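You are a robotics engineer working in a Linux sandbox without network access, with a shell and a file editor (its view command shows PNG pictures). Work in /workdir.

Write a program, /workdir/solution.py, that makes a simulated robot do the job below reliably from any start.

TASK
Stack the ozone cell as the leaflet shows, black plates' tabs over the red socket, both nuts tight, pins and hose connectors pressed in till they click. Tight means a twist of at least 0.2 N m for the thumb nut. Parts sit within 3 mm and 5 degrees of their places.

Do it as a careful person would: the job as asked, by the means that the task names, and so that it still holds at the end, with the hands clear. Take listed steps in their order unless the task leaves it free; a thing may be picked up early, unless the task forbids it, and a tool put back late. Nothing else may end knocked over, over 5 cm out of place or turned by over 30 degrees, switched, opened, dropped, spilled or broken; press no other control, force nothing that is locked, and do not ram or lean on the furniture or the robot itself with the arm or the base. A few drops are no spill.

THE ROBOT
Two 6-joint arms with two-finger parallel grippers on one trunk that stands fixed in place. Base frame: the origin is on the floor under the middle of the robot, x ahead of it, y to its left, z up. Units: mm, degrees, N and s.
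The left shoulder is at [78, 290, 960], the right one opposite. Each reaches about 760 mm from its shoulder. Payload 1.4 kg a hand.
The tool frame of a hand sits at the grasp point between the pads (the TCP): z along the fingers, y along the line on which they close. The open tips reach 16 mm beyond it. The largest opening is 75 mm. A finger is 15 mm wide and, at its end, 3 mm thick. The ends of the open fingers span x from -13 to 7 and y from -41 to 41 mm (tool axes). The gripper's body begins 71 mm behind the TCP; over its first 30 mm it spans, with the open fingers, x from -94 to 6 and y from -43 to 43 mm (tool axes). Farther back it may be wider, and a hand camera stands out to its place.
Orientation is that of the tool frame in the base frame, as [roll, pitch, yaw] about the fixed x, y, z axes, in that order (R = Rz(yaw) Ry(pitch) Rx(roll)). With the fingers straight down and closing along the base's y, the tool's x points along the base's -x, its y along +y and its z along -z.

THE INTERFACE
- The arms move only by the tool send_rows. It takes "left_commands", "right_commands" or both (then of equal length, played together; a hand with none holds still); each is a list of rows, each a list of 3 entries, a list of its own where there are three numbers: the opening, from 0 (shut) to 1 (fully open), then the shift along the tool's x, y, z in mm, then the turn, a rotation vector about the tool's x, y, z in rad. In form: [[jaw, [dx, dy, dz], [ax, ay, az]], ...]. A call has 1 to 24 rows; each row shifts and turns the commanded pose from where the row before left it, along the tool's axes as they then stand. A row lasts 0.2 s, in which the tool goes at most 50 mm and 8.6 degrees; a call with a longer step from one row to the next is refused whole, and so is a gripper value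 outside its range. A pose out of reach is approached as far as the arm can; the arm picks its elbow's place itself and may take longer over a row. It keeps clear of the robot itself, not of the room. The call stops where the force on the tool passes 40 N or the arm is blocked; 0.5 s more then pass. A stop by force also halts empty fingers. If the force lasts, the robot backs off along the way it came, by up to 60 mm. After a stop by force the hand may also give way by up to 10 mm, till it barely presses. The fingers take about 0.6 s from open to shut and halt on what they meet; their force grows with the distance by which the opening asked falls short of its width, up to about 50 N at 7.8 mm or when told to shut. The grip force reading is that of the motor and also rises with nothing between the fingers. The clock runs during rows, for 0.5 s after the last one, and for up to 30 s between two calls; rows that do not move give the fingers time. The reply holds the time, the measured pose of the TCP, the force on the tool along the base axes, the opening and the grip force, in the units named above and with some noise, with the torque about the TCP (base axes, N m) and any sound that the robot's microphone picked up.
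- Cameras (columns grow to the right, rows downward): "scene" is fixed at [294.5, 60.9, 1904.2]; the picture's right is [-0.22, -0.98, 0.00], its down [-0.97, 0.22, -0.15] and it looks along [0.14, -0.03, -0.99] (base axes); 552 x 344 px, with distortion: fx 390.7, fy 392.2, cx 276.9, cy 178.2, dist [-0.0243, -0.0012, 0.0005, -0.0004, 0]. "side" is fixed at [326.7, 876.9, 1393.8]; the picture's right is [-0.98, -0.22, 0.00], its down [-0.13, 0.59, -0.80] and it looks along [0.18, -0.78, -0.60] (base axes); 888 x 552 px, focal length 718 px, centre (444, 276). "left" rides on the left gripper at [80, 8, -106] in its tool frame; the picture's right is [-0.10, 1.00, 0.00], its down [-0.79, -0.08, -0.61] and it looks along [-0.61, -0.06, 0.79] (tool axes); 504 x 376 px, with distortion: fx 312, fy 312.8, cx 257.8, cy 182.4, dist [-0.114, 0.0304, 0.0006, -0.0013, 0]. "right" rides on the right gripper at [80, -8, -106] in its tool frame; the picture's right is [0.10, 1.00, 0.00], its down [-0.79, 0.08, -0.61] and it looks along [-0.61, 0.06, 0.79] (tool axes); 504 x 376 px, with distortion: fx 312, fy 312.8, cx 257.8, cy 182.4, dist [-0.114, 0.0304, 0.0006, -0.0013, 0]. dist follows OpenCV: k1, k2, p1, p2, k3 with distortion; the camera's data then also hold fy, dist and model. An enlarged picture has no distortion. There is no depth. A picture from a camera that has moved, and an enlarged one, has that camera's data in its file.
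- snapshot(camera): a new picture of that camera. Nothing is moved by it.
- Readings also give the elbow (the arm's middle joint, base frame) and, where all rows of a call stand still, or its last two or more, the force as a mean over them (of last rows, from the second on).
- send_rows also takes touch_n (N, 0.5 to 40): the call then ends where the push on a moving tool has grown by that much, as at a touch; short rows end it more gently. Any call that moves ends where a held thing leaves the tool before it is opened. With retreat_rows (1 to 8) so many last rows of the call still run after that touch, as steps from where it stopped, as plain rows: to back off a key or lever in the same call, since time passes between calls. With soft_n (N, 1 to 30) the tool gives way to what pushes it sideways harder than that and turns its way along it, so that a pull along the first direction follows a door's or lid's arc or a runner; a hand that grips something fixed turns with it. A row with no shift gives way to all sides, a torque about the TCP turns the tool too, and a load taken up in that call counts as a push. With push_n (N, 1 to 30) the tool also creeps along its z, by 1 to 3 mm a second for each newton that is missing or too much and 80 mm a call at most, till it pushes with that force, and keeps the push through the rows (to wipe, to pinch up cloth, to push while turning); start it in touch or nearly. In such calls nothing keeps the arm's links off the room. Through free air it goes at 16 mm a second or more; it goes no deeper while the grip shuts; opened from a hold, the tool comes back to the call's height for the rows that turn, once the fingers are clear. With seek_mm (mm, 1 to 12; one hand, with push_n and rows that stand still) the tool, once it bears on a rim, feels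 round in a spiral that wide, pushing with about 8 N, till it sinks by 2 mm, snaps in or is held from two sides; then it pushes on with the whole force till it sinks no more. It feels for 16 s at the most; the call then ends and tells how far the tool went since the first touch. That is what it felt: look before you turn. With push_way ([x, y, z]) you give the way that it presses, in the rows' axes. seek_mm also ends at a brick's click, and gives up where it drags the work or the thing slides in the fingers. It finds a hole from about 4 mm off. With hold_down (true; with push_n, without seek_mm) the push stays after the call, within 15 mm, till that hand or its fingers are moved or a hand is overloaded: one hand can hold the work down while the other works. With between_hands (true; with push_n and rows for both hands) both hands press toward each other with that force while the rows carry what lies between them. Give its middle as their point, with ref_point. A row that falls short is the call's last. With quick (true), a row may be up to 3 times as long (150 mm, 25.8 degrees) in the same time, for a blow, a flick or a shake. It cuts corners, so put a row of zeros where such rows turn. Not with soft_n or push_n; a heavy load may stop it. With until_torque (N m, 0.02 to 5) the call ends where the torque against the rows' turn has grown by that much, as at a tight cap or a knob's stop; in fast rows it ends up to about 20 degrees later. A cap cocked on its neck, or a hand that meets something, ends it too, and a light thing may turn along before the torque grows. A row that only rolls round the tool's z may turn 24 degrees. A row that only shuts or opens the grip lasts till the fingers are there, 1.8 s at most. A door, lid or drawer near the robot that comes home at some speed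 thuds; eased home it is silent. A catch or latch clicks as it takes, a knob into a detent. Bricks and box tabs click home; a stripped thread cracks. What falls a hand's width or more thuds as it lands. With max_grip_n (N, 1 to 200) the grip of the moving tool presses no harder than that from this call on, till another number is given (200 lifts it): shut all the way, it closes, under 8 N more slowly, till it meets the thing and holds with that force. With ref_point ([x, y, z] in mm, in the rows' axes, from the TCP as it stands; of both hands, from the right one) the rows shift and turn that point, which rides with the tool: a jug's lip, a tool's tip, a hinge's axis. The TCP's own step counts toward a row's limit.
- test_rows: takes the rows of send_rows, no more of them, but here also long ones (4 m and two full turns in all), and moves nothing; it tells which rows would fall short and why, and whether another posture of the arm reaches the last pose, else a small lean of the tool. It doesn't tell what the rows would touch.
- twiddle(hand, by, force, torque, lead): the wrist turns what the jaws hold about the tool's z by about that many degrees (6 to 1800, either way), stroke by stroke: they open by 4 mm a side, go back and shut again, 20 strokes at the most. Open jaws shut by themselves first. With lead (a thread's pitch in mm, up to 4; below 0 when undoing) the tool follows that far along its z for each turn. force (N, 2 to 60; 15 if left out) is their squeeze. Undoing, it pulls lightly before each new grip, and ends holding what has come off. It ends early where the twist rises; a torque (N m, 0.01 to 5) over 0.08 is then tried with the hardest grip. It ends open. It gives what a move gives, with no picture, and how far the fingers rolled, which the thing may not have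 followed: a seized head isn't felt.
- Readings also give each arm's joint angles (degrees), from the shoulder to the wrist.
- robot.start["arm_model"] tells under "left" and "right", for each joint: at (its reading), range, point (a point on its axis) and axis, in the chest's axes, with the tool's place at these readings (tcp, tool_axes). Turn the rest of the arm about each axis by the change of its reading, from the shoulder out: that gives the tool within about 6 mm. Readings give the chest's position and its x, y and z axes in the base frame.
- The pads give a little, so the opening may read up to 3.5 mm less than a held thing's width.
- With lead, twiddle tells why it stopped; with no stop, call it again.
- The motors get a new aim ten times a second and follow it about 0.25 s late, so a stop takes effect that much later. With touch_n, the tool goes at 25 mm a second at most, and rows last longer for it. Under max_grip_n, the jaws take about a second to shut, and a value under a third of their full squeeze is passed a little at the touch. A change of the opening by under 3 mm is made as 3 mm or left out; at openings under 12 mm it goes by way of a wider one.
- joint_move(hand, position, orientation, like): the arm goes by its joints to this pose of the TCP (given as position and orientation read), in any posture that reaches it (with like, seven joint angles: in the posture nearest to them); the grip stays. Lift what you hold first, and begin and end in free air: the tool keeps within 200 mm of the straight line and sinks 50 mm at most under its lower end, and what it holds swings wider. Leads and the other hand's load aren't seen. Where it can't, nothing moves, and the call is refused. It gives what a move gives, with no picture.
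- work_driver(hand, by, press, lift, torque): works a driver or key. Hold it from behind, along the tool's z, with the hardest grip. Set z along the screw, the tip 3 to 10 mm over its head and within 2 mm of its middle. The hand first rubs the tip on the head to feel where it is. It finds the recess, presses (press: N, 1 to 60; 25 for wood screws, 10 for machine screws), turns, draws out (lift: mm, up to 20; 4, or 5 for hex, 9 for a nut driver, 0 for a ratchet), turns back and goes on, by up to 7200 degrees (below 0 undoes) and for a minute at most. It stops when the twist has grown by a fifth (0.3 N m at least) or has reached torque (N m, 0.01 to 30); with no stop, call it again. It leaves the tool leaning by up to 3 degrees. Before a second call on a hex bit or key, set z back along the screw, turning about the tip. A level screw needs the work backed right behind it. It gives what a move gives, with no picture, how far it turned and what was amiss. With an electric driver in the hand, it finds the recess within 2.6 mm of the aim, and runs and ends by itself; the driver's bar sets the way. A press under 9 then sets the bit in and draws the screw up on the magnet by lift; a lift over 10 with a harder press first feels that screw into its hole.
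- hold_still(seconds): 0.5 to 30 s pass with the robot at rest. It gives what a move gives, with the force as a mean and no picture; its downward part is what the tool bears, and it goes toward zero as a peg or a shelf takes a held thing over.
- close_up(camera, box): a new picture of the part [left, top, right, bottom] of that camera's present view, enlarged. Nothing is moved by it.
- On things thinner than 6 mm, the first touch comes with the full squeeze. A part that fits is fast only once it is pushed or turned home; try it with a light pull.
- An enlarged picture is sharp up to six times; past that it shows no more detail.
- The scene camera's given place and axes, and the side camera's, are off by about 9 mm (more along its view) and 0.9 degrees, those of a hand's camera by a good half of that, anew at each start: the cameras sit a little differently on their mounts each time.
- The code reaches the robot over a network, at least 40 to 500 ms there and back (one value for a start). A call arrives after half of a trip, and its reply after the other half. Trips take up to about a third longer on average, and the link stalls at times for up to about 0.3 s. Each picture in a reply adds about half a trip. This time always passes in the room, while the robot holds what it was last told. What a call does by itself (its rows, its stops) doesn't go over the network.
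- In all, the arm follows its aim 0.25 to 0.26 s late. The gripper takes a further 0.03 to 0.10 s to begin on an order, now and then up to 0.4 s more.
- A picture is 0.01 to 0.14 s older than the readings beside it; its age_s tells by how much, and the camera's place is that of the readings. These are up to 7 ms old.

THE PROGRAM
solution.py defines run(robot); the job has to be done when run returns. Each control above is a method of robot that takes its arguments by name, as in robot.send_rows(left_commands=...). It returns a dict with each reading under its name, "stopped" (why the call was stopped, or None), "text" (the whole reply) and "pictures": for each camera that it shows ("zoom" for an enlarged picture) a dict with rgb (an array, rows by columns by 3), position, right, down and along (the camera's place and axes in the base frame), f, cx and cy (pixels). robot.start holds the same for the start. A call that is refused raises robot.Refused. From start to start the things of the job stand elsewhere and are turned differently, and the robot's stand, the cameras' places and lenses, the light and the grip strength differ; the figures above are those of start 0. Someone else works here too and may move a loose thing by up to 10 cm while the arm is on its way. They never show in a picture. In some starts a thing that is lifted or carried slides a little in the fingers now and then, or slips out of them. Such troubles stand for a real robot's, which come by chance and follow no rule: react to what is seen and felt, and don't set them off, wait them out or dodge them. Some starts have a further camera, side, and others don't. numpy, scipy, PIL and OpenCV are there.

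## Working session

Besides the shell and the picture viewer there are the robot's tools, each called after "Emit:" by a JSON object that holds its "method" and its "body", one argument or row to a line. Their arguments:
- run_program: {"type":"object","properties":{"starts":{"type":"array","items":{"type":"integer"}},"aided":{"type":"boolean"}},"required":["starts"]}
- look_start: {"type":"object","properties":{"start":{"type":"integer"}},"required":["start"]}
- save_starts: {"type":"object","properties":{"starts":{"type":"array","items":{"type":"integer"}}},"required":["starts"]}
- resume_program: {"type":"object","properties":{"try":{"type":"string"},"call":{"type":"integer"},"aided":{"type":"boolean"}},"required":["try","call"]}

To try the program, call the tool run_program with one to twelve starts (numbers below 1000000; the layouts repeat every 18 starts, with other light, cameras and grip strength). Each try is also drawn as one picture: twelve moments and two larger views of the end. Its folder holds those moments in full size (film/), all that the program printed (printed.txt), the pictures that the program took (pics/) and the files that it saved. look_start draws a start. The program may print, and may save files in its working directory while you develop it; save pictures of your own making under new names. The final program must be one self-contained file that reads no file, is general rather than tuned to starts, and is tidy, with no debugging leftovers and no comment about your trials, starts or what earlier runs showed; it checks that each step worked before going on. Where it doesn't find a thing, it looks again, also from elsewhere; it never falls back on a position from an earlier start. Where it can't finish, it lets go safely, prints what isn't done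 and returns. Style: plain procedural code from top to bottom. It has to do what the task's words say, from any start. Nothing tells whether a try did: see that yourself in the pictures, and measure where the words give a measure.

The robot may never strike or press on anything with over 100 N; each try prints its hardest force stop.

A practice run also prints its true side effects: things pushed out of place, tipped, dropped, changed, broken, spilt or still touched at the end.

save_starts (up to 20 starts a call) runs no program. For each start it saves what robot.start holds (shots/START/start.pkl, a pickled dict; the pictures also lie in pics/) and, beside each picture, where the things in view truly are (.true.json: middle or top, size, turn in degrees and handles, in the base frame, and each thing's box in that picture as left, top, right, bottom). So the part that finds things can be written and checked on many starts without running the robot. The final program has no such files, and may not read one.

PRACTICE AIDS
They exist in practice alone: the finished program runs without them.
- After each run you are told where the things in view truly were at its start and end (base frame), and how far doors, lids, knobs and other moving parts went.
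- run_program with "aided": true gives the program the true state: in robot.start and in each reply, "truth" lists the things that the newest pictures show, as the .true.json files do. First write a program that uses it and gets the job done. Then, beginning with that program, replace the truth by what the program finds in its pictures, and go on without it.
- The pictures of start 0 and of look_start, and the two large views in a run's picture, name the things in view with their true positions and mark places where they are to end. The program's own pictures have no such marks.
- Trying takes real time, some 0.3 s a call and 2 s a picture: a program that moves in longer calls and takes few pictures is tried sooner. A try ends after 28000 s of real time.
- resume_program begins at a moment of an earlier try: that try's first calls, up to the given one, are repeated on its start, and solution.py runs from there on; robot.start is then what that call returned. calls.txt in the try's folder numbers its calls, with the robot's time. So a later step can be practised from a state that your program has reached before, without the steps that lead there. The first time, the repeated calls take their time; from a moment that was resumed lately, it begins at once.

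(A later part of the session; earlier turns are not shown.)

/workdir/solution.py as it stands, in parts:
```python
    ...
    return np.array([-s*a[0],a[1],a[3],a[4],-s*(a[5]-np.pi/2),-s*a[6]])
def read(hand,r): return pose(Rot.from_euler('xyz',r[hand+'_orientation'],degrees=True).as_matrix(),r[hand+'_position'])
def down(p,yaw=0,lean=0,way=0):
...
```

View /workdir/tmp/m1.png

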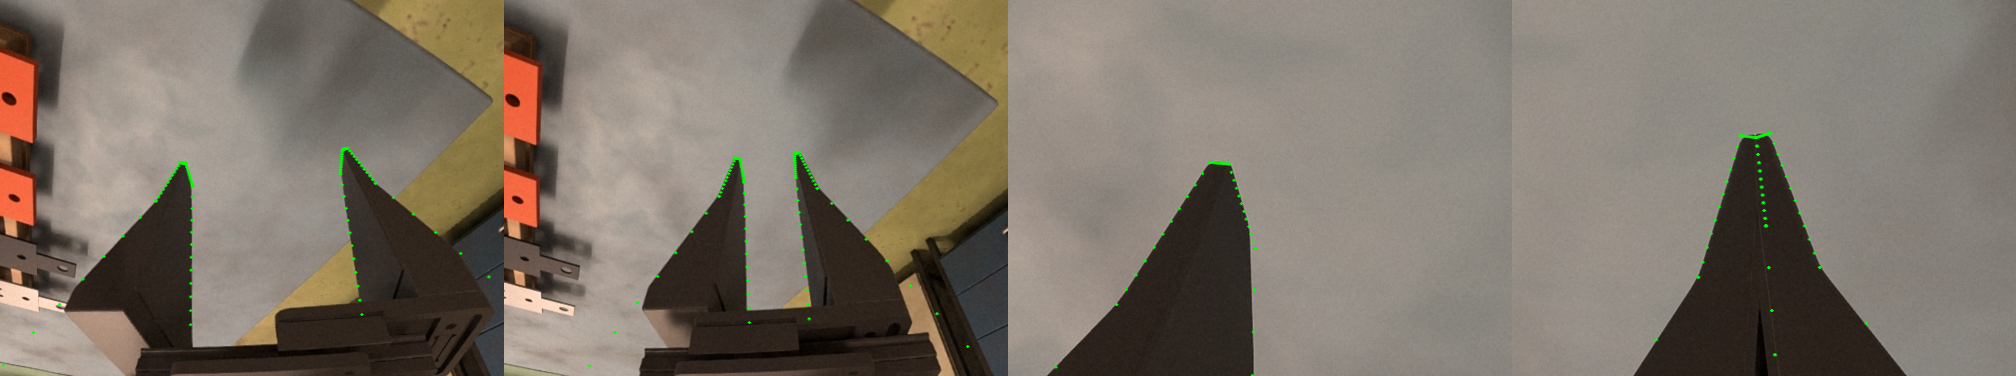

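```bash
cd /workdir
mkdir -p src; cat > build.sh <<'E'
#!/bin/bash
# ./build.sh            -> final program
# ./build.sh dev/x.py   -> library + debugging hooks + test main
cd /workdir
if [ -z "$1" ]; then python3 - <<'P'
import glob
open('solution.py','w').write('\n\n'.join(open(f).read().strip('\n')+'\n' for f in sorted(glob.glob('src/*.py'))))
P
else (for f in src/*.py; do cat $f; echo; echo; done; cat dev/debug.py; for f in "$@"; do cat $f; done) > solution.py; fi
python3 -m py_compile solution.py
E
chmod +x build.sh
cat > src/10_geometry.py <<'E'
"""Builds the ozone cell: gaskets and plates, end plate, bushes, nuts, pins, hose connectors.

The overhead camera finds the parts roughly. The hand cameras then fit edge models to
them, which also tells how far the arms truly lie from their readings. Every part is
measured in the fingers before it is set down, and looked at again afterwards.
Lengths are in mm; poses are 4 x 4 matrices in the base frame.
"""
import cv2
import numpy as np
from scipy.spatial.transform import Rotation

rad, deg, norm = np.radians, np.degrees, np.linalg.norm
UP = np.array([0.0, 0.0, 1.0])
TABLE = 740.0
SIDE = {'left': 1.0, 'right': -1.0}
OTHER = {'left': 'right', 'right': 'left'}

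S = {}        # the robot, its last reply and the estimate of the arms' errors
ARM = {}      # per hand: commanded pose, jaw, camera mount, what it holds
THINGS = []   # everything known on the table


class Trouble(Exception):
    """A step did not work out."""


# ---------------------------------------------------------------- geometry

def rx(a):
    c, s = np.cos(a), np.sin(a)
    return np.array([[1, 0, 0], [0, c, -s], [0, s, c]])


def ry(a):
    c, s = np.cos(a), np.sin(a)
    return np.array([[c, 0, s], [0, 1, 0], [-s, 0, c]])


def rz(a):
    c, s = np.cos(a), np.sin(a)
    return np.array([[c, -s, 0], [s, c, 0], [0, 0, 1]])


def rotm(v):
    return cv2.Rodrigues(np.asarray(v, float))[0]


def rotvec(R):
    return Rotation.from_matrix(R).as_rotvec()


def pose(R=np.eye(3), p=(0, 0, 0)):
    T = np.eye(4)
    T[:3, :3], T[:3, 3] = R, p
    return T


def flat(x, y, z, yaw=0.0):
    return pose(rz(yaw), (x, y, z))


def inv(T):
    return pose(T[:3, :3].T, -T[:3, :3].T @ T[:3, 3])


def apply(T, P):
    return np.asarray(P, float) @ T[:3, :3].T + T[:3, 3]


def nudged(T, x):
    """T, shifted and turned along its own axes by the six numbers x."""
    return T @ pose(rotm(x[3:]), x[:3])


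def twist(D):
    return np.r_[D[:3, 3], rotvec(D[:3, :3])]


def shifted(T, v):
    return pose(T[:3, :3], T[:3, 3] + v)


def raised(T, dz):
    return shifted(T, UP * dz)


def yaw_of(T):
    return np.arctan2(T[1, 0], T[0, 0])


def wrap(a):
    return (a + np.pi) % (2 * np.pi) - np.pi


def unit(v):
    return v / norm(v)


def heading(a):
    return np.array([np.cos(a), np.sin(a), 0.0])


def downward(yaw, lean=0.0, way=0.0):
    """Tool axes with the fingers down, turned by yaw, and leant to point toward the azimuth way."""
    return rotm(heading(way - np.pi / 2) * lean) @ rz(yaw) @ np.diag([-1.0, 1.0, -1.0])


# ---------------------------------------------------------------- kinematics

JOINT_LOW = rad([-140, -80, 24, -87, -87, -117])
JOINT_HIGH = rad([140, 115, 172, 87, 87, 117])


def shoulder(hand):
    return np.array([60.0, 300.0 * SIDE[hand], 960.0])


def bearing(hand, p):
    d = p - shoulder(hand)
    return np.arctan2(d[1], d[0])


def reach_to(hand, p):
    return norm((p - shoulder(hand))[:2])


def forward(hand, q):
    R = rz(q[0])
    p = shoulder(hand) + R @ [20, 0, 0]
    for angle, link in zip(q[1:4], ([0, 0, 264], [-60, 0, 245], [0, 0, 74])):
        R = R @ ry(angle)
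        p = p + R @ link
    R = R @ rx(q[4]) @ rz(q[5])
    return pose(R, p + R @ [44, 0, 166.4])


def inverse(hand, T):
    """Joint angles for a tool pose, elbow up; None where it is out of reach."""
    w = apply(T, [-44, 0, -166.4]) - shoulder(hand)
    turn = np.arctan2(w[1], w[0])
    M = rz(-turn) @ T[:3, :3]
    pitch = np.arctan2(M[0, 2], M[2, 2]) % (2 * np.pi)
    r, z = np.hypot(w[0], w[1]) - 20 - 74 * np.sin(pitch), w[2] - 74 * np.cos(pitch)
    fore = np.hypot(60, 245)
    c = (r * r + z * z - 264 ** 2 - fore ** 2) / (2 * 264 * fore)
    if abs(c) > 1:
        return None
    bend = np.arccos(c)
    upper = np.arctan2(r, z) - np.arctan2(fore * np.sin(bend), 264 + fore * c)
    elbow = bend + np.arctan2(60, 245)
    return np.array([turn, upper, elbow, pitch - upper - elbow,
                     -np.arcsin(np.clip(M[1, 2], -1, 1)), np.arctan2(M[1, 0], M[1, 1])])


def jacobian(hand, q):
    """Motion of the TCP and turn of the tool, in base axes, for each joint."""
    T = forward(hand, q)
    J = np.zeros((6, 6))
    for j, e in enumerate(np.eye(6) * 1e-5):
        U = forward(hand, q + e)
        D = U[:3, :3] @ T[:3, :3].T
        J[:, j] = np.r_[U[:3, 3] - T[:3, 3], D[2, 1], D[0, 2], D[1, 0]] / 1e-5
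    return J
E
cat > src/20_models.py <<'E'
# ---------------------------------------------------------------- shapes of the parts

def box(x0, x1, y0, y1, z0, z1, foot=True):
    return 'box', np.array([x0, y0, z0], float), np.array([x1, y1, z1], float), foot


def rod(x, r, z0, z1, foot=True):
    return 'rod', x, 0.0, r, z0, z1, foot


def ring(x, y, r, z):
    return 'ring', x, y, r, z


def frame(x0, x1, y0, y1, z):
    return 'frame', x0, x1, y0, y1, z


STUD_X, SOCKET_X, PORT_X = 62.0, 98.0, 20.0
BED_Z, STUD_Z, SOCKET_Z = 24.0, 90.0, 22.0

PLATE = ([box(-75, 75, -26, 26, 0, 2), box(74, 109, -12, 12, 0, 2), ring(SOCKET_X, 0, 5, 2)]
         + [ring(x, 0, 4, 2) for x in (-STUD_X, STUD_X)]
         + [ring(x, y, 3, 2) for x in (-36, -12, 12, 36) for y in (-8, 8)])
PIN = [rod(0, 2.5, 0, 58), rod(0, 7.5, 58, 82)]
SHAPE = {
    'gasket': [box(-75, 75, -26, 26, 0, 5), frame(-46, 46, -16, 16, 5),
               ring(STUD_X, 0, 4, 5), ring(-STUD_X, 0, 4, 5)],
    'black plate': PLATE,
    'grey plate': PLATE,
    'end plate': [box(-75, 75, -26, 26, 0, 12)]
    + [s for k in (-1, 1) for s in (ring(k * STUD_X, 0, 4, 12), rod(k * PORT_X, 9, 12, 18),
                                    ring(k * PORT_X, 0, 4.3, 18))],
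    'base': [box(-119, 119, -49, 49, 0, 10), box(-75, 75, -26, 26, 10, BED_Z)]
    + [s for k in (-1, 1) for s in (rod(k * STUD_X, 3, BED_Z, STUD_Z), rod(k * SOCKET_X, 10, 10, SOCKET_Z),
                                    ring(k * SOCKET_X, 0, 3.2, SOCKET_Z),
                                    frame(k * 98 - 18, k * 98 + 18, 29, 43, 10))],
    'bush': [rod(0, 9, 0, 10), ring(0, 0, 3.5, 10)],
    'nut': [rod(0, 13, 6, 16), rod(0, 7, 0, 6), ring(0, 0, 3, 16)],
    'red pin': PIN,
    'black pin': PIN,
    'connector': [rod(0, 4, 0, 13), rod(0, 8, 13, 31), rod(0, 5, 31, 47)],
}

# Corners of a finger: x, thickness outward from the pad, z.
FINGER = np.array([[6, 0, 16], [7.4, 1.9, 14.6], [8.3, 6.4, -13.5], [7.6, 24.9, -55],
                   [-8.7, 0, 16.8], [-36.3, 0, -30]])
FINGER_EDGES = [(0, 1), (1, 2), (2, 3), (0, 4), (4, 5)]


def finger(points, side, width):
    return np.asarray(points, float) * [1, side, 1] + [0, side * width / 2, 0]


def segment(a, b, step):
    a, b = np.array(a, float), np.array(b, float)
    n = max(1, int(norm(b - a) / step))
    return a + np.outer((np.arange(n) + 0.5) / n, b - a), np.tile(unit(b - a), (n, 1))


def circle(x, y, r, z, step):
    n = max(12, int(3 * np.pi * r / step))
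    a = np.arange(n) * 2 * np.pi / n
    return (np.c_[x + r * np.cos(a), y + r * np.sin(a), np.full(n, z)],
            np.c_[-np.sin(a), np.cos(a), np.zeros(n)])


def hidden(shape, eye, P, grow=-0.3):
    """Which of the points P lie behind the shape's solids as seen from the eye."""
    d = P - eye
    d = np.where(np.abs(d) < 1e-9, 1e-9, d)
    end = 1 - 0.6 / norm(d, axis=1)
    out = np.zeros(len(P), bool)
    for s in shape:
        if s[0] == 'box':
            a, b = (s[1] - grow - eye) / d, (s[2] + grow - eye) / d
            t0, t1 = np.minimum(a, b).max(1), np.maximum(a, b).min(1)
        elif s[0] == 'rod':
            o = eye[:2] - s[1:3]
            A, B = (d[:, :2] ** 2).sum(1), d[:, :2] @ o
            root = np.sqrt(np.maximum(B * B - A * (o @ o - (s[3] + grow) ** 2), 0))
            a, b = (s[4] - grow - eye[2]) / d[:, 2], (s[5] + grow - eye[2]) / d[:, 2]
            t0 = np.maximum((-B - root) / A, np.minimum(a, b))
            t1 = np.minimum((-B + root) / A, np.maximum(a, b))
        else:
            continue
        out |= (t0 < t1) & (t0 < end) & (t1 > 0)
    return out


def outline(shape, eye, step):
    """Points and tangents along those edges of a shape that the eye sees."""
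    E = []
    for s in shape:
        if s[0] == 'line':
            E.append(segment(s[1], s[2], step))
        elif s[0] == 'ring':
            E.append(circle(*s[1:], step))
        elif s[0] == 'frame':
            _, x0, x1, y0, y1, z = s
            c = [(x0, y0, z), (x1, y0, z), (x1, y1, z), (x0, y1, z)]
            E += [segment(c[i - 1], c[i], step) for i in range(4)]
        elif s[0] == 'box':
            (x0, y0, z0), (x1, y1, z1) = s[1], s[2]
            c = [(x0, y0), (x1, y0), (x1, y1), (x0, y1)]
            faces = [eye[1] < y0, eye[0] > x1, eye[1] > y1, eye[0] < x0]
            for i in range(4):
                a, b = c[i], c[(i + 1) % 4]
                E.append(segment((*a, z1), (*b, z1), step))
                if faces[i] and s[3]:
                    E.append(segment((*a, z0), (*b, z0), step))
                if (faces[i] or faces[i - 1]) and z1 - z0 > 6:
                    E.append(segment((*a, z0), (*a, z1), step))
        else:
            _, x, y, r, z0, z1, foot = s
            for z, cap in [(z1, eye[2] > z1)] + [(z0, eye[2] < z0)] * foot:
                P, t = circle(x, y, r, z, step)
                m = cap | (((eye[:2] - P[:, :2]) * (P[:, :2] - [x, y])).sum(1) > 0)
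                E.append((P[m], t[m]))
            o = eye[:2] - [x, y]
            if norm(o) > 1.05 * r:
                for a in np.arctan2(o[1], o[0]) + np.array([1, -1]) * np.arccos(r / norm(o)):
                    c = (x + r * np.cos(a), y + r * np.sin(a))
                    E.append(segment((*c, z0), (*c, z1), step))
    P, t = (np.concatenate(a) for a in zip(*E))
    m = ~hidden(shape, eye, P)
    return P[m], t[m]
E
cat > src/30_edges.py <<'E'
# ---------------------------------------------------------------- fitting shapes to pictures

def given_pose(pic):
    return pose(np.array([pic['right'], pic['down'], pic['along']]).T, pic['position'])


def pixels(pic, c):
    """Pixel coordinates of points given in the camera's axes."""
    x = c[..., :2] / np.maximum(c[..., 2:], 1e-3)
    if 'dist' in pic:
        k1, k2, p1, p2, k3 = pic['dist']
        a, b = np.clip(x[..., 0], -3, 3), np.clip(x[..., 1], -3, 3)
        r2 = a * a + b * b
        g = 1 + np.minimum(r2, 2) * (k1 + np.minimum(r2, 2) * (k2 + np.minimum(r2, 2) * k3))
        x = np.stack([a * g + 2 * p1 * a * b + p2 * (r2 + 2 * a * a),
                      b * g + p1 * (r2 + 2 * b * b) + 2 * p2 * a * b], -1)
    return x * [pic['f'], pic.get('fy', pic['f'])] + [pic['cx'] - 0.5, pic['cy'] - 0.5]


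def sample(image, uv):
    uv = uv.astype(np.float32)
    return cv2.remap(image, uv[..., 0], uv[..., 1], cv2.INTER_LINEAR)


def gradients(rgb, blur=0.8):
    im = cv2.GaussianBlur(16 * np.sqrt(rgb.astype(np.float32) + 8), (0, 0), blur)
    return cv2.Sobel(im, cv2.CV_32F, 1, 0, scale=1 / 8), cv2.Sobel(im, cv2.CV_32F, 0, 1, scale=1 / 8)


def prepared(pic):
    pic = dict(pic, free=np.ones(pic['rgb'].shape[:2], np.uint8), screens=[])
    pic['gx'], pic['gy'] = gradients(pic['rgb'])
    return pic


def edge_points(pic, shape, T, spacing=4):
    """The shape's unhidden edge points at pose T in the camera, with their pixels and normals."""
    step = max(0.4, spacing * norm(T[:3, 3]) / pic['f'])
    P, t = outline(shape, inv(T)[:3, 3], step)
    c = apply(T, P)
    uv = pixels(pic, c)
    d = pixels(pic, c + 0.1 * t @ T[:3, :3].T) - uv
    n = np.c_[d[:, 1], -d[:, 0]] / (norm(d, axis=1, keepdims=True) + 1e-9)
    h, w = pic['free'].shape
    m = (c[:, 2] > 20) & (uv > 2).all(1) & (uv[:, 0] < w - 3) & (uv[:, 1] < h - 3)
    m[m] = pic['free'][uv[m, 1].round().astype(int), uv[m, 0].round().astype(int)] > 0
    for other, U in pic['screens']:
        if other is not shape:
            m &= ~hidden(other, inv(U)[:3, 3], apply(inv(U), c), grow=1.0)
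    return P[m], uv[m], n[m]


def nearest_edges(pic, uv, n, span):
    """Offset along each normal to the likeliest edge within span pixels, and its weight."""
    s = np.arange(-span - 1, span + 1.01, 0.5)
    X = uv[:, None] + s[None, :, None] * n[:, None]
    gx, gy = sample(pic['gx'], X), sample(pic['gy'], X)
    a, b = n[:, 0, None, None], n[:, 1, None, None]
    g = norm(gx * a + gy * b, axis=2)
    mid = g[:, 1:-1]
    peak = (mid >= g[:, :-2]) & (mid > g[:, 2:]) & (mid > 2) & (g > 1.5 * norm(gx * b - gy * a, axis=2))[:, 1:-1]
    score = peak * np.sqrt(mid) * np.exp(-0.5 * (s[1:-1] / (0.6 * span)) ** 2)
    i, j = np.arange(len(uv)), score.argmax(1) + 1
    before, top, after = g[i, j - 1], g[i, j], g[i, j + 1]
    offset = s[j] + 0.25 * np.clip((before - after) / np.minimum(before - 2 * top + after, -1e-6), -1, 1)
    return offset, np.where(score.max(1) > 0, np.minimum(1, top / 8), 0)


def fit(pic, shape, T, prior, spans=(6, 4, 3, 2, 1.5, 1.5), T0=None):
    """Pull the shape onto the picture's edges.

    prior holds standard deviations (or an information matrix) about T0 in the shape's axes.
    Gives the pose, the share of edge points that match, their number and the information.
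    """
    T0 = T if T0 is None else T0
    W = prior if np.ndim(prior) == 2 else np.diag(1 / np.square(prior))
    for span in spans:
        P, uv, n = edge_points(pic, shape, T)
        if len(P) < 8:
            return T, 0.0, 0, np.zeros((6, 6))
        offset, weight = nearest_edges(pic, uv, n, span)
        goal = (uv * n).sum(1) + offset
        for _ in range(3):
            u = (pixels(pic, apply(T, P)) * n).sum(1)
            J = np.array([((pixels(pic, apply(nudged(T, e), P)) * n).sum(1) - u) / e.sum()
                          for e in np.diag([0.01] * 3 + [1e-4] * 3)]).T
            r = goal - u
            w = weight / (1 + (r / (0.3 * span)) ** 2) ** 2
            H = (J.T * w) @ J
            T = nudged(T, np.linalg.solve(H + W, (J.T * w) @ r - W @ twist(inv(T0) @ T)))
    return T, float(((np.abs(r) < 1) & (weight > 0.25)).mean()), len(P), H


def edge_maps(gx, gy, free, blur):
    """For eight directions, how clearly an edge of that direction runs near each pixel."""
    maps = []
    for a in np.arange(8) * np.pi / 8:
        g = norm(gx * np.cos(a) + gy * np.sin(a), axis=2) - norm(gy * np.cos(a) - gx * np.sin(a), axis=2)
        g = np.maximum(g - 0.5, 0)
        g = cv2.dilate((g / (g + 5) * free).astype(np.float32), np.ones((2 * blur - 1, 2 * blur - 1), np.uint8))
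        maps.append(cv2.GaussianBlur(g, (0, 0), 0.6 * blur))
    return np.array(maps)


def search(pic, shape, T, shift, turn=0, blur=2, axes=(0, 1), about=2):
    """Slide the shape along two of its axes and turn it about one; gives the pose that fits best."""
    if ('maps', blur) not in pic:
        pic['maps', blur] = edge_maps(pic['gx'], pic['gy'], pic['free'], blur)
    maps = pic['maps', blur]
    h, w = maps.shape[1:]
    step = 1.3 * blur * norm(T[:3, 3]) / pic['f']
    lines = [np.arange(-(s // step), s // step + 1) * step for s in np.broadcast_to(shift, 2)]
    G = np.zeros((len(lines[0]) * len(lines[1]), 3))
    G[:, axes] = np.array(np.meshgrid(*lines)).reshape(2, -1).T
    best = (T, 0.0)
    for a in np.arange(-turn, turn + 0.1, 2.0):
        R = rotm(np.eye(3)[about] * rad(a))
        P, uv, n = edge_points(pic, shape, T @ pose(R), 7)
        if len(P) < 8:
            continue
        way = np.round(np.arctan2(n[:, 1], n[:, 0]) * 8 / np.pi).astype(int) % 8
        U = pixels(pic, apply(T @ pose(R), P)[None] + (G @ T[:3, :3].T)[:, None]).round().astype(int)
        score = maps[way[None], U[..., 1].clip(0, h - 1), U[..., 0].clip(0, w - 1)].mean(1)
        if score.max() > best[1]:
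            best = (T @ pose(R, G[score.argmax()]), score.max())
    return best


def fit_mount(pic, mount, width):
    """Where the hand's camera truly sits, from the outline of the open fingers."""
    shape = [('line', *finger(FINGER[[a, b]], side, width)) for side in (-1, 1) for a, b in FINGER_EDGES]
    T0 = inv(mount)
    tries = [search(pic, shape, shifted(T0, [0, 0, depth]) @ pose(T0[:3, :3].T), 0)[0] for depth in ()]
    best = (0.0, mount)
    for depth in (-8, -4, 0, 4, 8):
        along = pose(p=shifted(T0, [0, 0, depth])[:3, 3])
        turned = [('line', T0[:3, :3] @ s[1], T0[:3, :3] @ s[2]) for s in shape]
        U = search(pic, turned, along, 11)[0] @ pose(T0[:3, :3])
        U, share, _, _ = fit(pic, shape, U, [8, 8, 8, 0.004, 0.004, 0.004], T0=T0)
        if share > best[0]:
            best = (share, inv(U))
    return best[1], best[0]
E
sed -i '/tries = \[search/d' src/30_edges.py
cat > dev/debug.py <<'E'
import pickle, time
def draw(pic,items,k=1):
    im=cv2.resize(pic['rgb'][:,:,::-1],None,fx=k,fy=k,interpolation=cv2.INTER_CUBIC)
    for shape,T,col in items:
        P,uv,n=edge_points(pic,shape,T)
        for u in (uv+.5)*k-.5: cv2.circle(im,(int(u[0]*16),int(u[1]*16)),10,col,-1,cv2.LINE_AA,4)
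    return im
E
cat > dev/L.py <<'E'
import glob
for _f in sorted(glob.glob('/workdir/src/*.py'))+['/workdir/dev/debug.py']: exec(compile(open(_f).read(),_f,'exec'))
E
cat > dev/t8.py <<'E'
exec(open('dev/L.py').read())
ims=[]
for s in range(18):
    st=pickle.load(open(f'shots/{s}/start.pkl','rb')); o=[]
    for h in SIDE:
        p=prepared(st['pictures'][h]); Tt=pose(Rotation.from_euler('xyz',st[h+'_orientation'],degrees=True).as_matrix(),st[h+'_position']); M=inv(Tt)@given_pose(p)
        t=time.time(); M2,q=fit_mount(p,M,75); d=twist(inv(M)@M2); o.append('%s %s q%.2f'%(d[:3].round(1),deg(d[3:]).round(2),q))
    print(s,*o,round(time.time()-t,2))
E
python3 dev/t8.py
```

```text
0 [-4.  -4.3 -4.9] [-0.03  0.08  0.24] q0.85 [ 1.6  1.9 -7.1] [-0.05 -0.04 -0.15] q0.90 0.16
1 [  0.1  -1.6 -11. ] [ 0.06 -0.01 -0.05] q0.89 [ 2.8 -1.4 -5.9] [-0.15 -0.01 -0.06] q0.84 0.18
2 [-4.4 -5.9  4.7] [-0.2   0.08  0.12] q0.82 [-1.8  0.   4.4] [0.   0.14 0.19] q0.87 0.16
3 [-7.8 -0.8  5.5] [-0.03 -0.   -0.01] q0.86 [ 0.2 -1.2 -5.2] [ 0.13 -0.07 -0.15] q0.88 0.16
4 [0.6 0.9 3. ] [-0.17  0.08  0.2 ] q0.84 [ 3.5  1.5 -5.9] [-0.12  0.08  0.18] q0.91 0.16
5 [-0.4  2.8 -4.7] [-0.    0.13  0.34] q0.86 [2.4 1.1 8.1] [-0.16  0.03  0.13] q0.76 0.18
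6 [ 1.1  0.1 -5.3] [0.07 0.13 0.33] q0.79 [-2.7  0.4 -0.1] [ 0.05  0.   -0.04] q0.83 0.16
7 [ 1.2 -6.  -0.1] [-0.18  0.05  0.15] q0.87 [ 5.6 -1.2  5.1] [ 0.04 -0.08 -0.15] q0.86 0.16
8 [-5.8  1.2  3. ] [-0.16 -0.14 -0.33] q0.87 [-3.4 -6.5  1. ] [0.03 0.12 0.25] q0.84 0.16
9 [-1.5 -2.9 15. ] [-0.18  0.07  0.2 ] q0.82 [-2.7 -5.9 -2.7] [-0.13 -0.1  -0.21] q0.87 0.15
10 [10.4 -6.7  7.6] [-0.07  0.04  0.08] q0.41 [-3.9  4.1  8.3] [-0.18 -0.03 -0.14] q0.80 0.16
11 [ 0.7  1.5 -4.1] [-0.16  0.   -0.01] q0.86 [1.2 2.  1.4] [-0.02 -0.2  -0.46] q0.84 0.16
12 [-2.  -3.3 -2.3] [-0.15  0.04 -0.02] q0.79 [ 0.4 -6.4 -2.8] [ 0.05  0.08 -0.03] q0.90 0.16
13 [ 0.2 -1.7  6.4] [-0.21  0.03  0.08] q0.79 [ 5.7 -2.9  2.7] [-0.24  0.06  0.22] q0.85 0.15
14 [ 4.7 -1.3 -4.2] [ 0.1  -0.03 -0.03] q0.85 [-0.9  0.1  0.4] [-0.14  0.01  0.04] q0.86 0.14
15 [-4.6 -3.9  0.8] [0.02 0.09 0.24] q0.76 [-1.7 -4.   1.1] [ 0.16  0.02 -0.11] q0.81 0.15
16 [3.9 1.3 7.5] [-0.19 -0.05 -0.24] q0.80 [ 2.8 -4.4 12.2] [-0.2  -0.03 -0.06] q0.77 0.16
17 [1.5 0.2 4.4] [ 0.02 -0.13 -0.27] q0.76 [ -1.1 -10.5   5. ] [-0.02 -0.04 -0.03] q0.89 0.17
```

```bash
cd /workdir && ls -la . src dev tmp && cat build.sh
```

```text
.:
total 52
drwxr-xr-x  9 agent agent 4096 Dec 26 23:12 .
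drwxr-xr-x 22 root  root  4096 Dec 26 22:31 ..
-rwxr-xr-x  1 agent agent  452 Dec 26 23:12 build.sh
drwxr-xr-x  2 agent agent 4096 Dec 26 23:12 dev
drwxr-xr-x  2 agent agent 4096 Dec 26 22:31 pics
drwxr-xr-x  8 agent agent 4096 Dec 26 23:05 runs
drwxr-xr-x 20 agent agent 4096 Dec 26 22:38 shots
-rw-r--r--  1 agent agent 5332 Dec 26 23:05 solution.py
drwxr-xr-x  2 agent agent 4096 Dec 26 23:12 src
drwxr-xr-x  3 agent agent 4096 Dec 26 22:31 start0
drwxr-xr-x  2 agent agent 4096 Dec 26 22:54 tmp

dev:
total 84
drwxr-xr-x 2 agent agent 4096 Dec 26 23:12 .
drwxr-xr-x 9 agent agent 4096 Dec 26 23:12 ..
-rw-r--r-- 1 agent agent  129 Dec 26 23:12 L.py
-rw-r--r-- 1 agent agent  312 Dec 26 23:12 debug.py
-rw-r--r-- 1 agent agent 1655 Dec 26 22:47 e2.py
-rw-r--r-- 1 agent agent 1205 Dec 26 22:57 e3.py
-rw-r--r-- 1 agent agent  911 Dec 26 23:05 e4.py
-rw-r--r-- 1 agent agent 1609 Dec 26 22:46 kin.py
-rw-r--r-- 1 agent agent 4421 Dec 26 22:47 lib0.py
-rw-r--r-- 1 agent agent 1305 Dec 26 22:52 meas.py
-rw-r--r-- 1 agent agent  774 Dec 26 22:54 t1.py
-rw-r--r-- 1 agent agent 1566 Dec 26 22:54 t2.py
-rw-r--r-- 1 agent agent 2032 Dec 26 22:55 t3.py
-rw-r--r-- 1 agent agent  852 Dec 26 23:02 t4.py
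-rw-r--r-- 1 agent agent  757 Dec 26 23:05 t5.py
-rw-r--r-- 1 agent agent  605 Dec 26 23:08 t6.py
-rw-r--r-- 1 agent agent 2894 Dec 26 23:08 t7.py
-rw-r--r-- 1 agent agent  469 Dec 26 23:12 t8.py
-rw-r--r-- 1 agent agent 7485 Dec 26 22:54 vis0.py

src:
total 32
drwxr-xr-x 2 agent agent 4096 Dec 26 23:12 .
drwxr-xr-x 9 agent agent 4096 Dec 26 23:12 ..
-rw-r--r-- 1 agent agent 4353 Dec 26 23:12 10_geometry.py
-rw-r--r-- 1 agent agent 5293 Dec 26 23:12 20_models.py
-rw-r--r-- 1 agent agent 6596 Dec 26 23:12 30_edges.py

tmp:
total 11024
drwxr-xr-x 2 agent agent    4096 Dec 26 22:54 .
drwxr-xr-x 9 agent agent    4096 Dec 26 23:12 ..
-rw-r--r-- 1 agent agent  112847 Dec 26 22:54 fits.pkl
-rw-r--r-- 1 agent agent 1004124 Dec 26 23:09 m1.png
-rw-r--r-- 1 agent agent 2036234 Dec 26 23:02 m2.png
-rw-r--r-- 1 agent agent 1061651 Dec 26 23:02 m3.png
-rw-r--r-- 1 agent agent     794 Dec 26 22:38 mont.py
-rw-r--r-- 1 agent agent  304921 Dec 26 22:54 o_l00.png
-rw-r--r-- 1 agent agent  293711 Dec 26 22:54 o_l01.png
-rw-r--r-- 1 agent agent  298580 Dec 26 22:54 o_l02.png
-rw-r--r-- 1 agent agent  306090 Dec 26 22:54 o_l03.png
-rw-r--r-- 1 agent agent  292444 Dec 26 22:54 o_l04.png
-rw-r--r-- 1 agent agent  305490 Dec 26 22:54 o_l05.png
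-rw-r--r-- 1 agent agent  281925 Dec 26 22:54 o_l06.png
-rw-r--r-- 1 agent agent  286291 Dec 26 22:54 o_l07.png
-rw-r--r-- 1 agent agent  304780 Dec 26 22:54 o_l08.png
-rw-r--r-- 1 agent agent  302535 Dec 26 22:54 o_l09.png
-rw-r--r-- 1 agent agent  327945 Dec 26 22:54 o_l10.png
-rw-r--r-- 1 agent agent  321931 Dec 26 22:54 o_l11.png
-rw-r--r-- 1 agent agent  313301 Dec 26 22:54 o_l12.png
-rw-r--r-- 1 agent agent  335422 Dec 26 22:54 o_l13.png
-rw-r--r-- 1 agent agent  314619 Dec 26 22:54 o_l14.png
-rw-r--r-- 1 agent agent  281208 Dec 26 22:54 o_r00.png
-rw-r--r-- 1 agent agent  284840 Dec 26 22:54 o_r01.png
-rw-r--r-- 1 agent agent  270543 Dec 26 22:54 o_r02.png
-rw-r--r-- 1 agent agent  259078 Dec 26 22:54 o_r03.png
-rw-r--r-- 1 agent agent  236131 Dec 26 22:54 o_r04.png
-rw-r--r-- 1 agent agent  287477 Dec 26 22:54 o_r05.png
-rw-r--r-- 1 agent agent  267751 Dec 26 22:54 o_r06.png
-rw-r--r-- 1 agent agent  261013 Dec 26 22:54 o_r07.png
-rw-r--r-- 1 agent agent  259379 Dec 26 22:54 o_r08.png
-rw-r--r-- 1 agent agent     846 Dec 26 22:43 reach.py
-rw-r--r-- 1 agent agent     549 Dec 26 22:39 tr.py
#!/bin/bash
# ./build.sh            -> final program
# ./build.sh dev/x.py   -> library + debugging hooks + test main
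cd /workdir
if [ -z "$1" ]; then python3 - <<'P'
import glob
open('solution.py','w').write('\n\n'.join(open(f).read().strip('\n')+'\n' for f in sorted(glob.glob('src/*.py'))))
P
else (for f in src/*.py; do cat $f; echo; echo; done; cat dev/debug.py; for f in "$@"; do cat $f; done) > solution.py; fi
python3 -m py_compile solution.py
```

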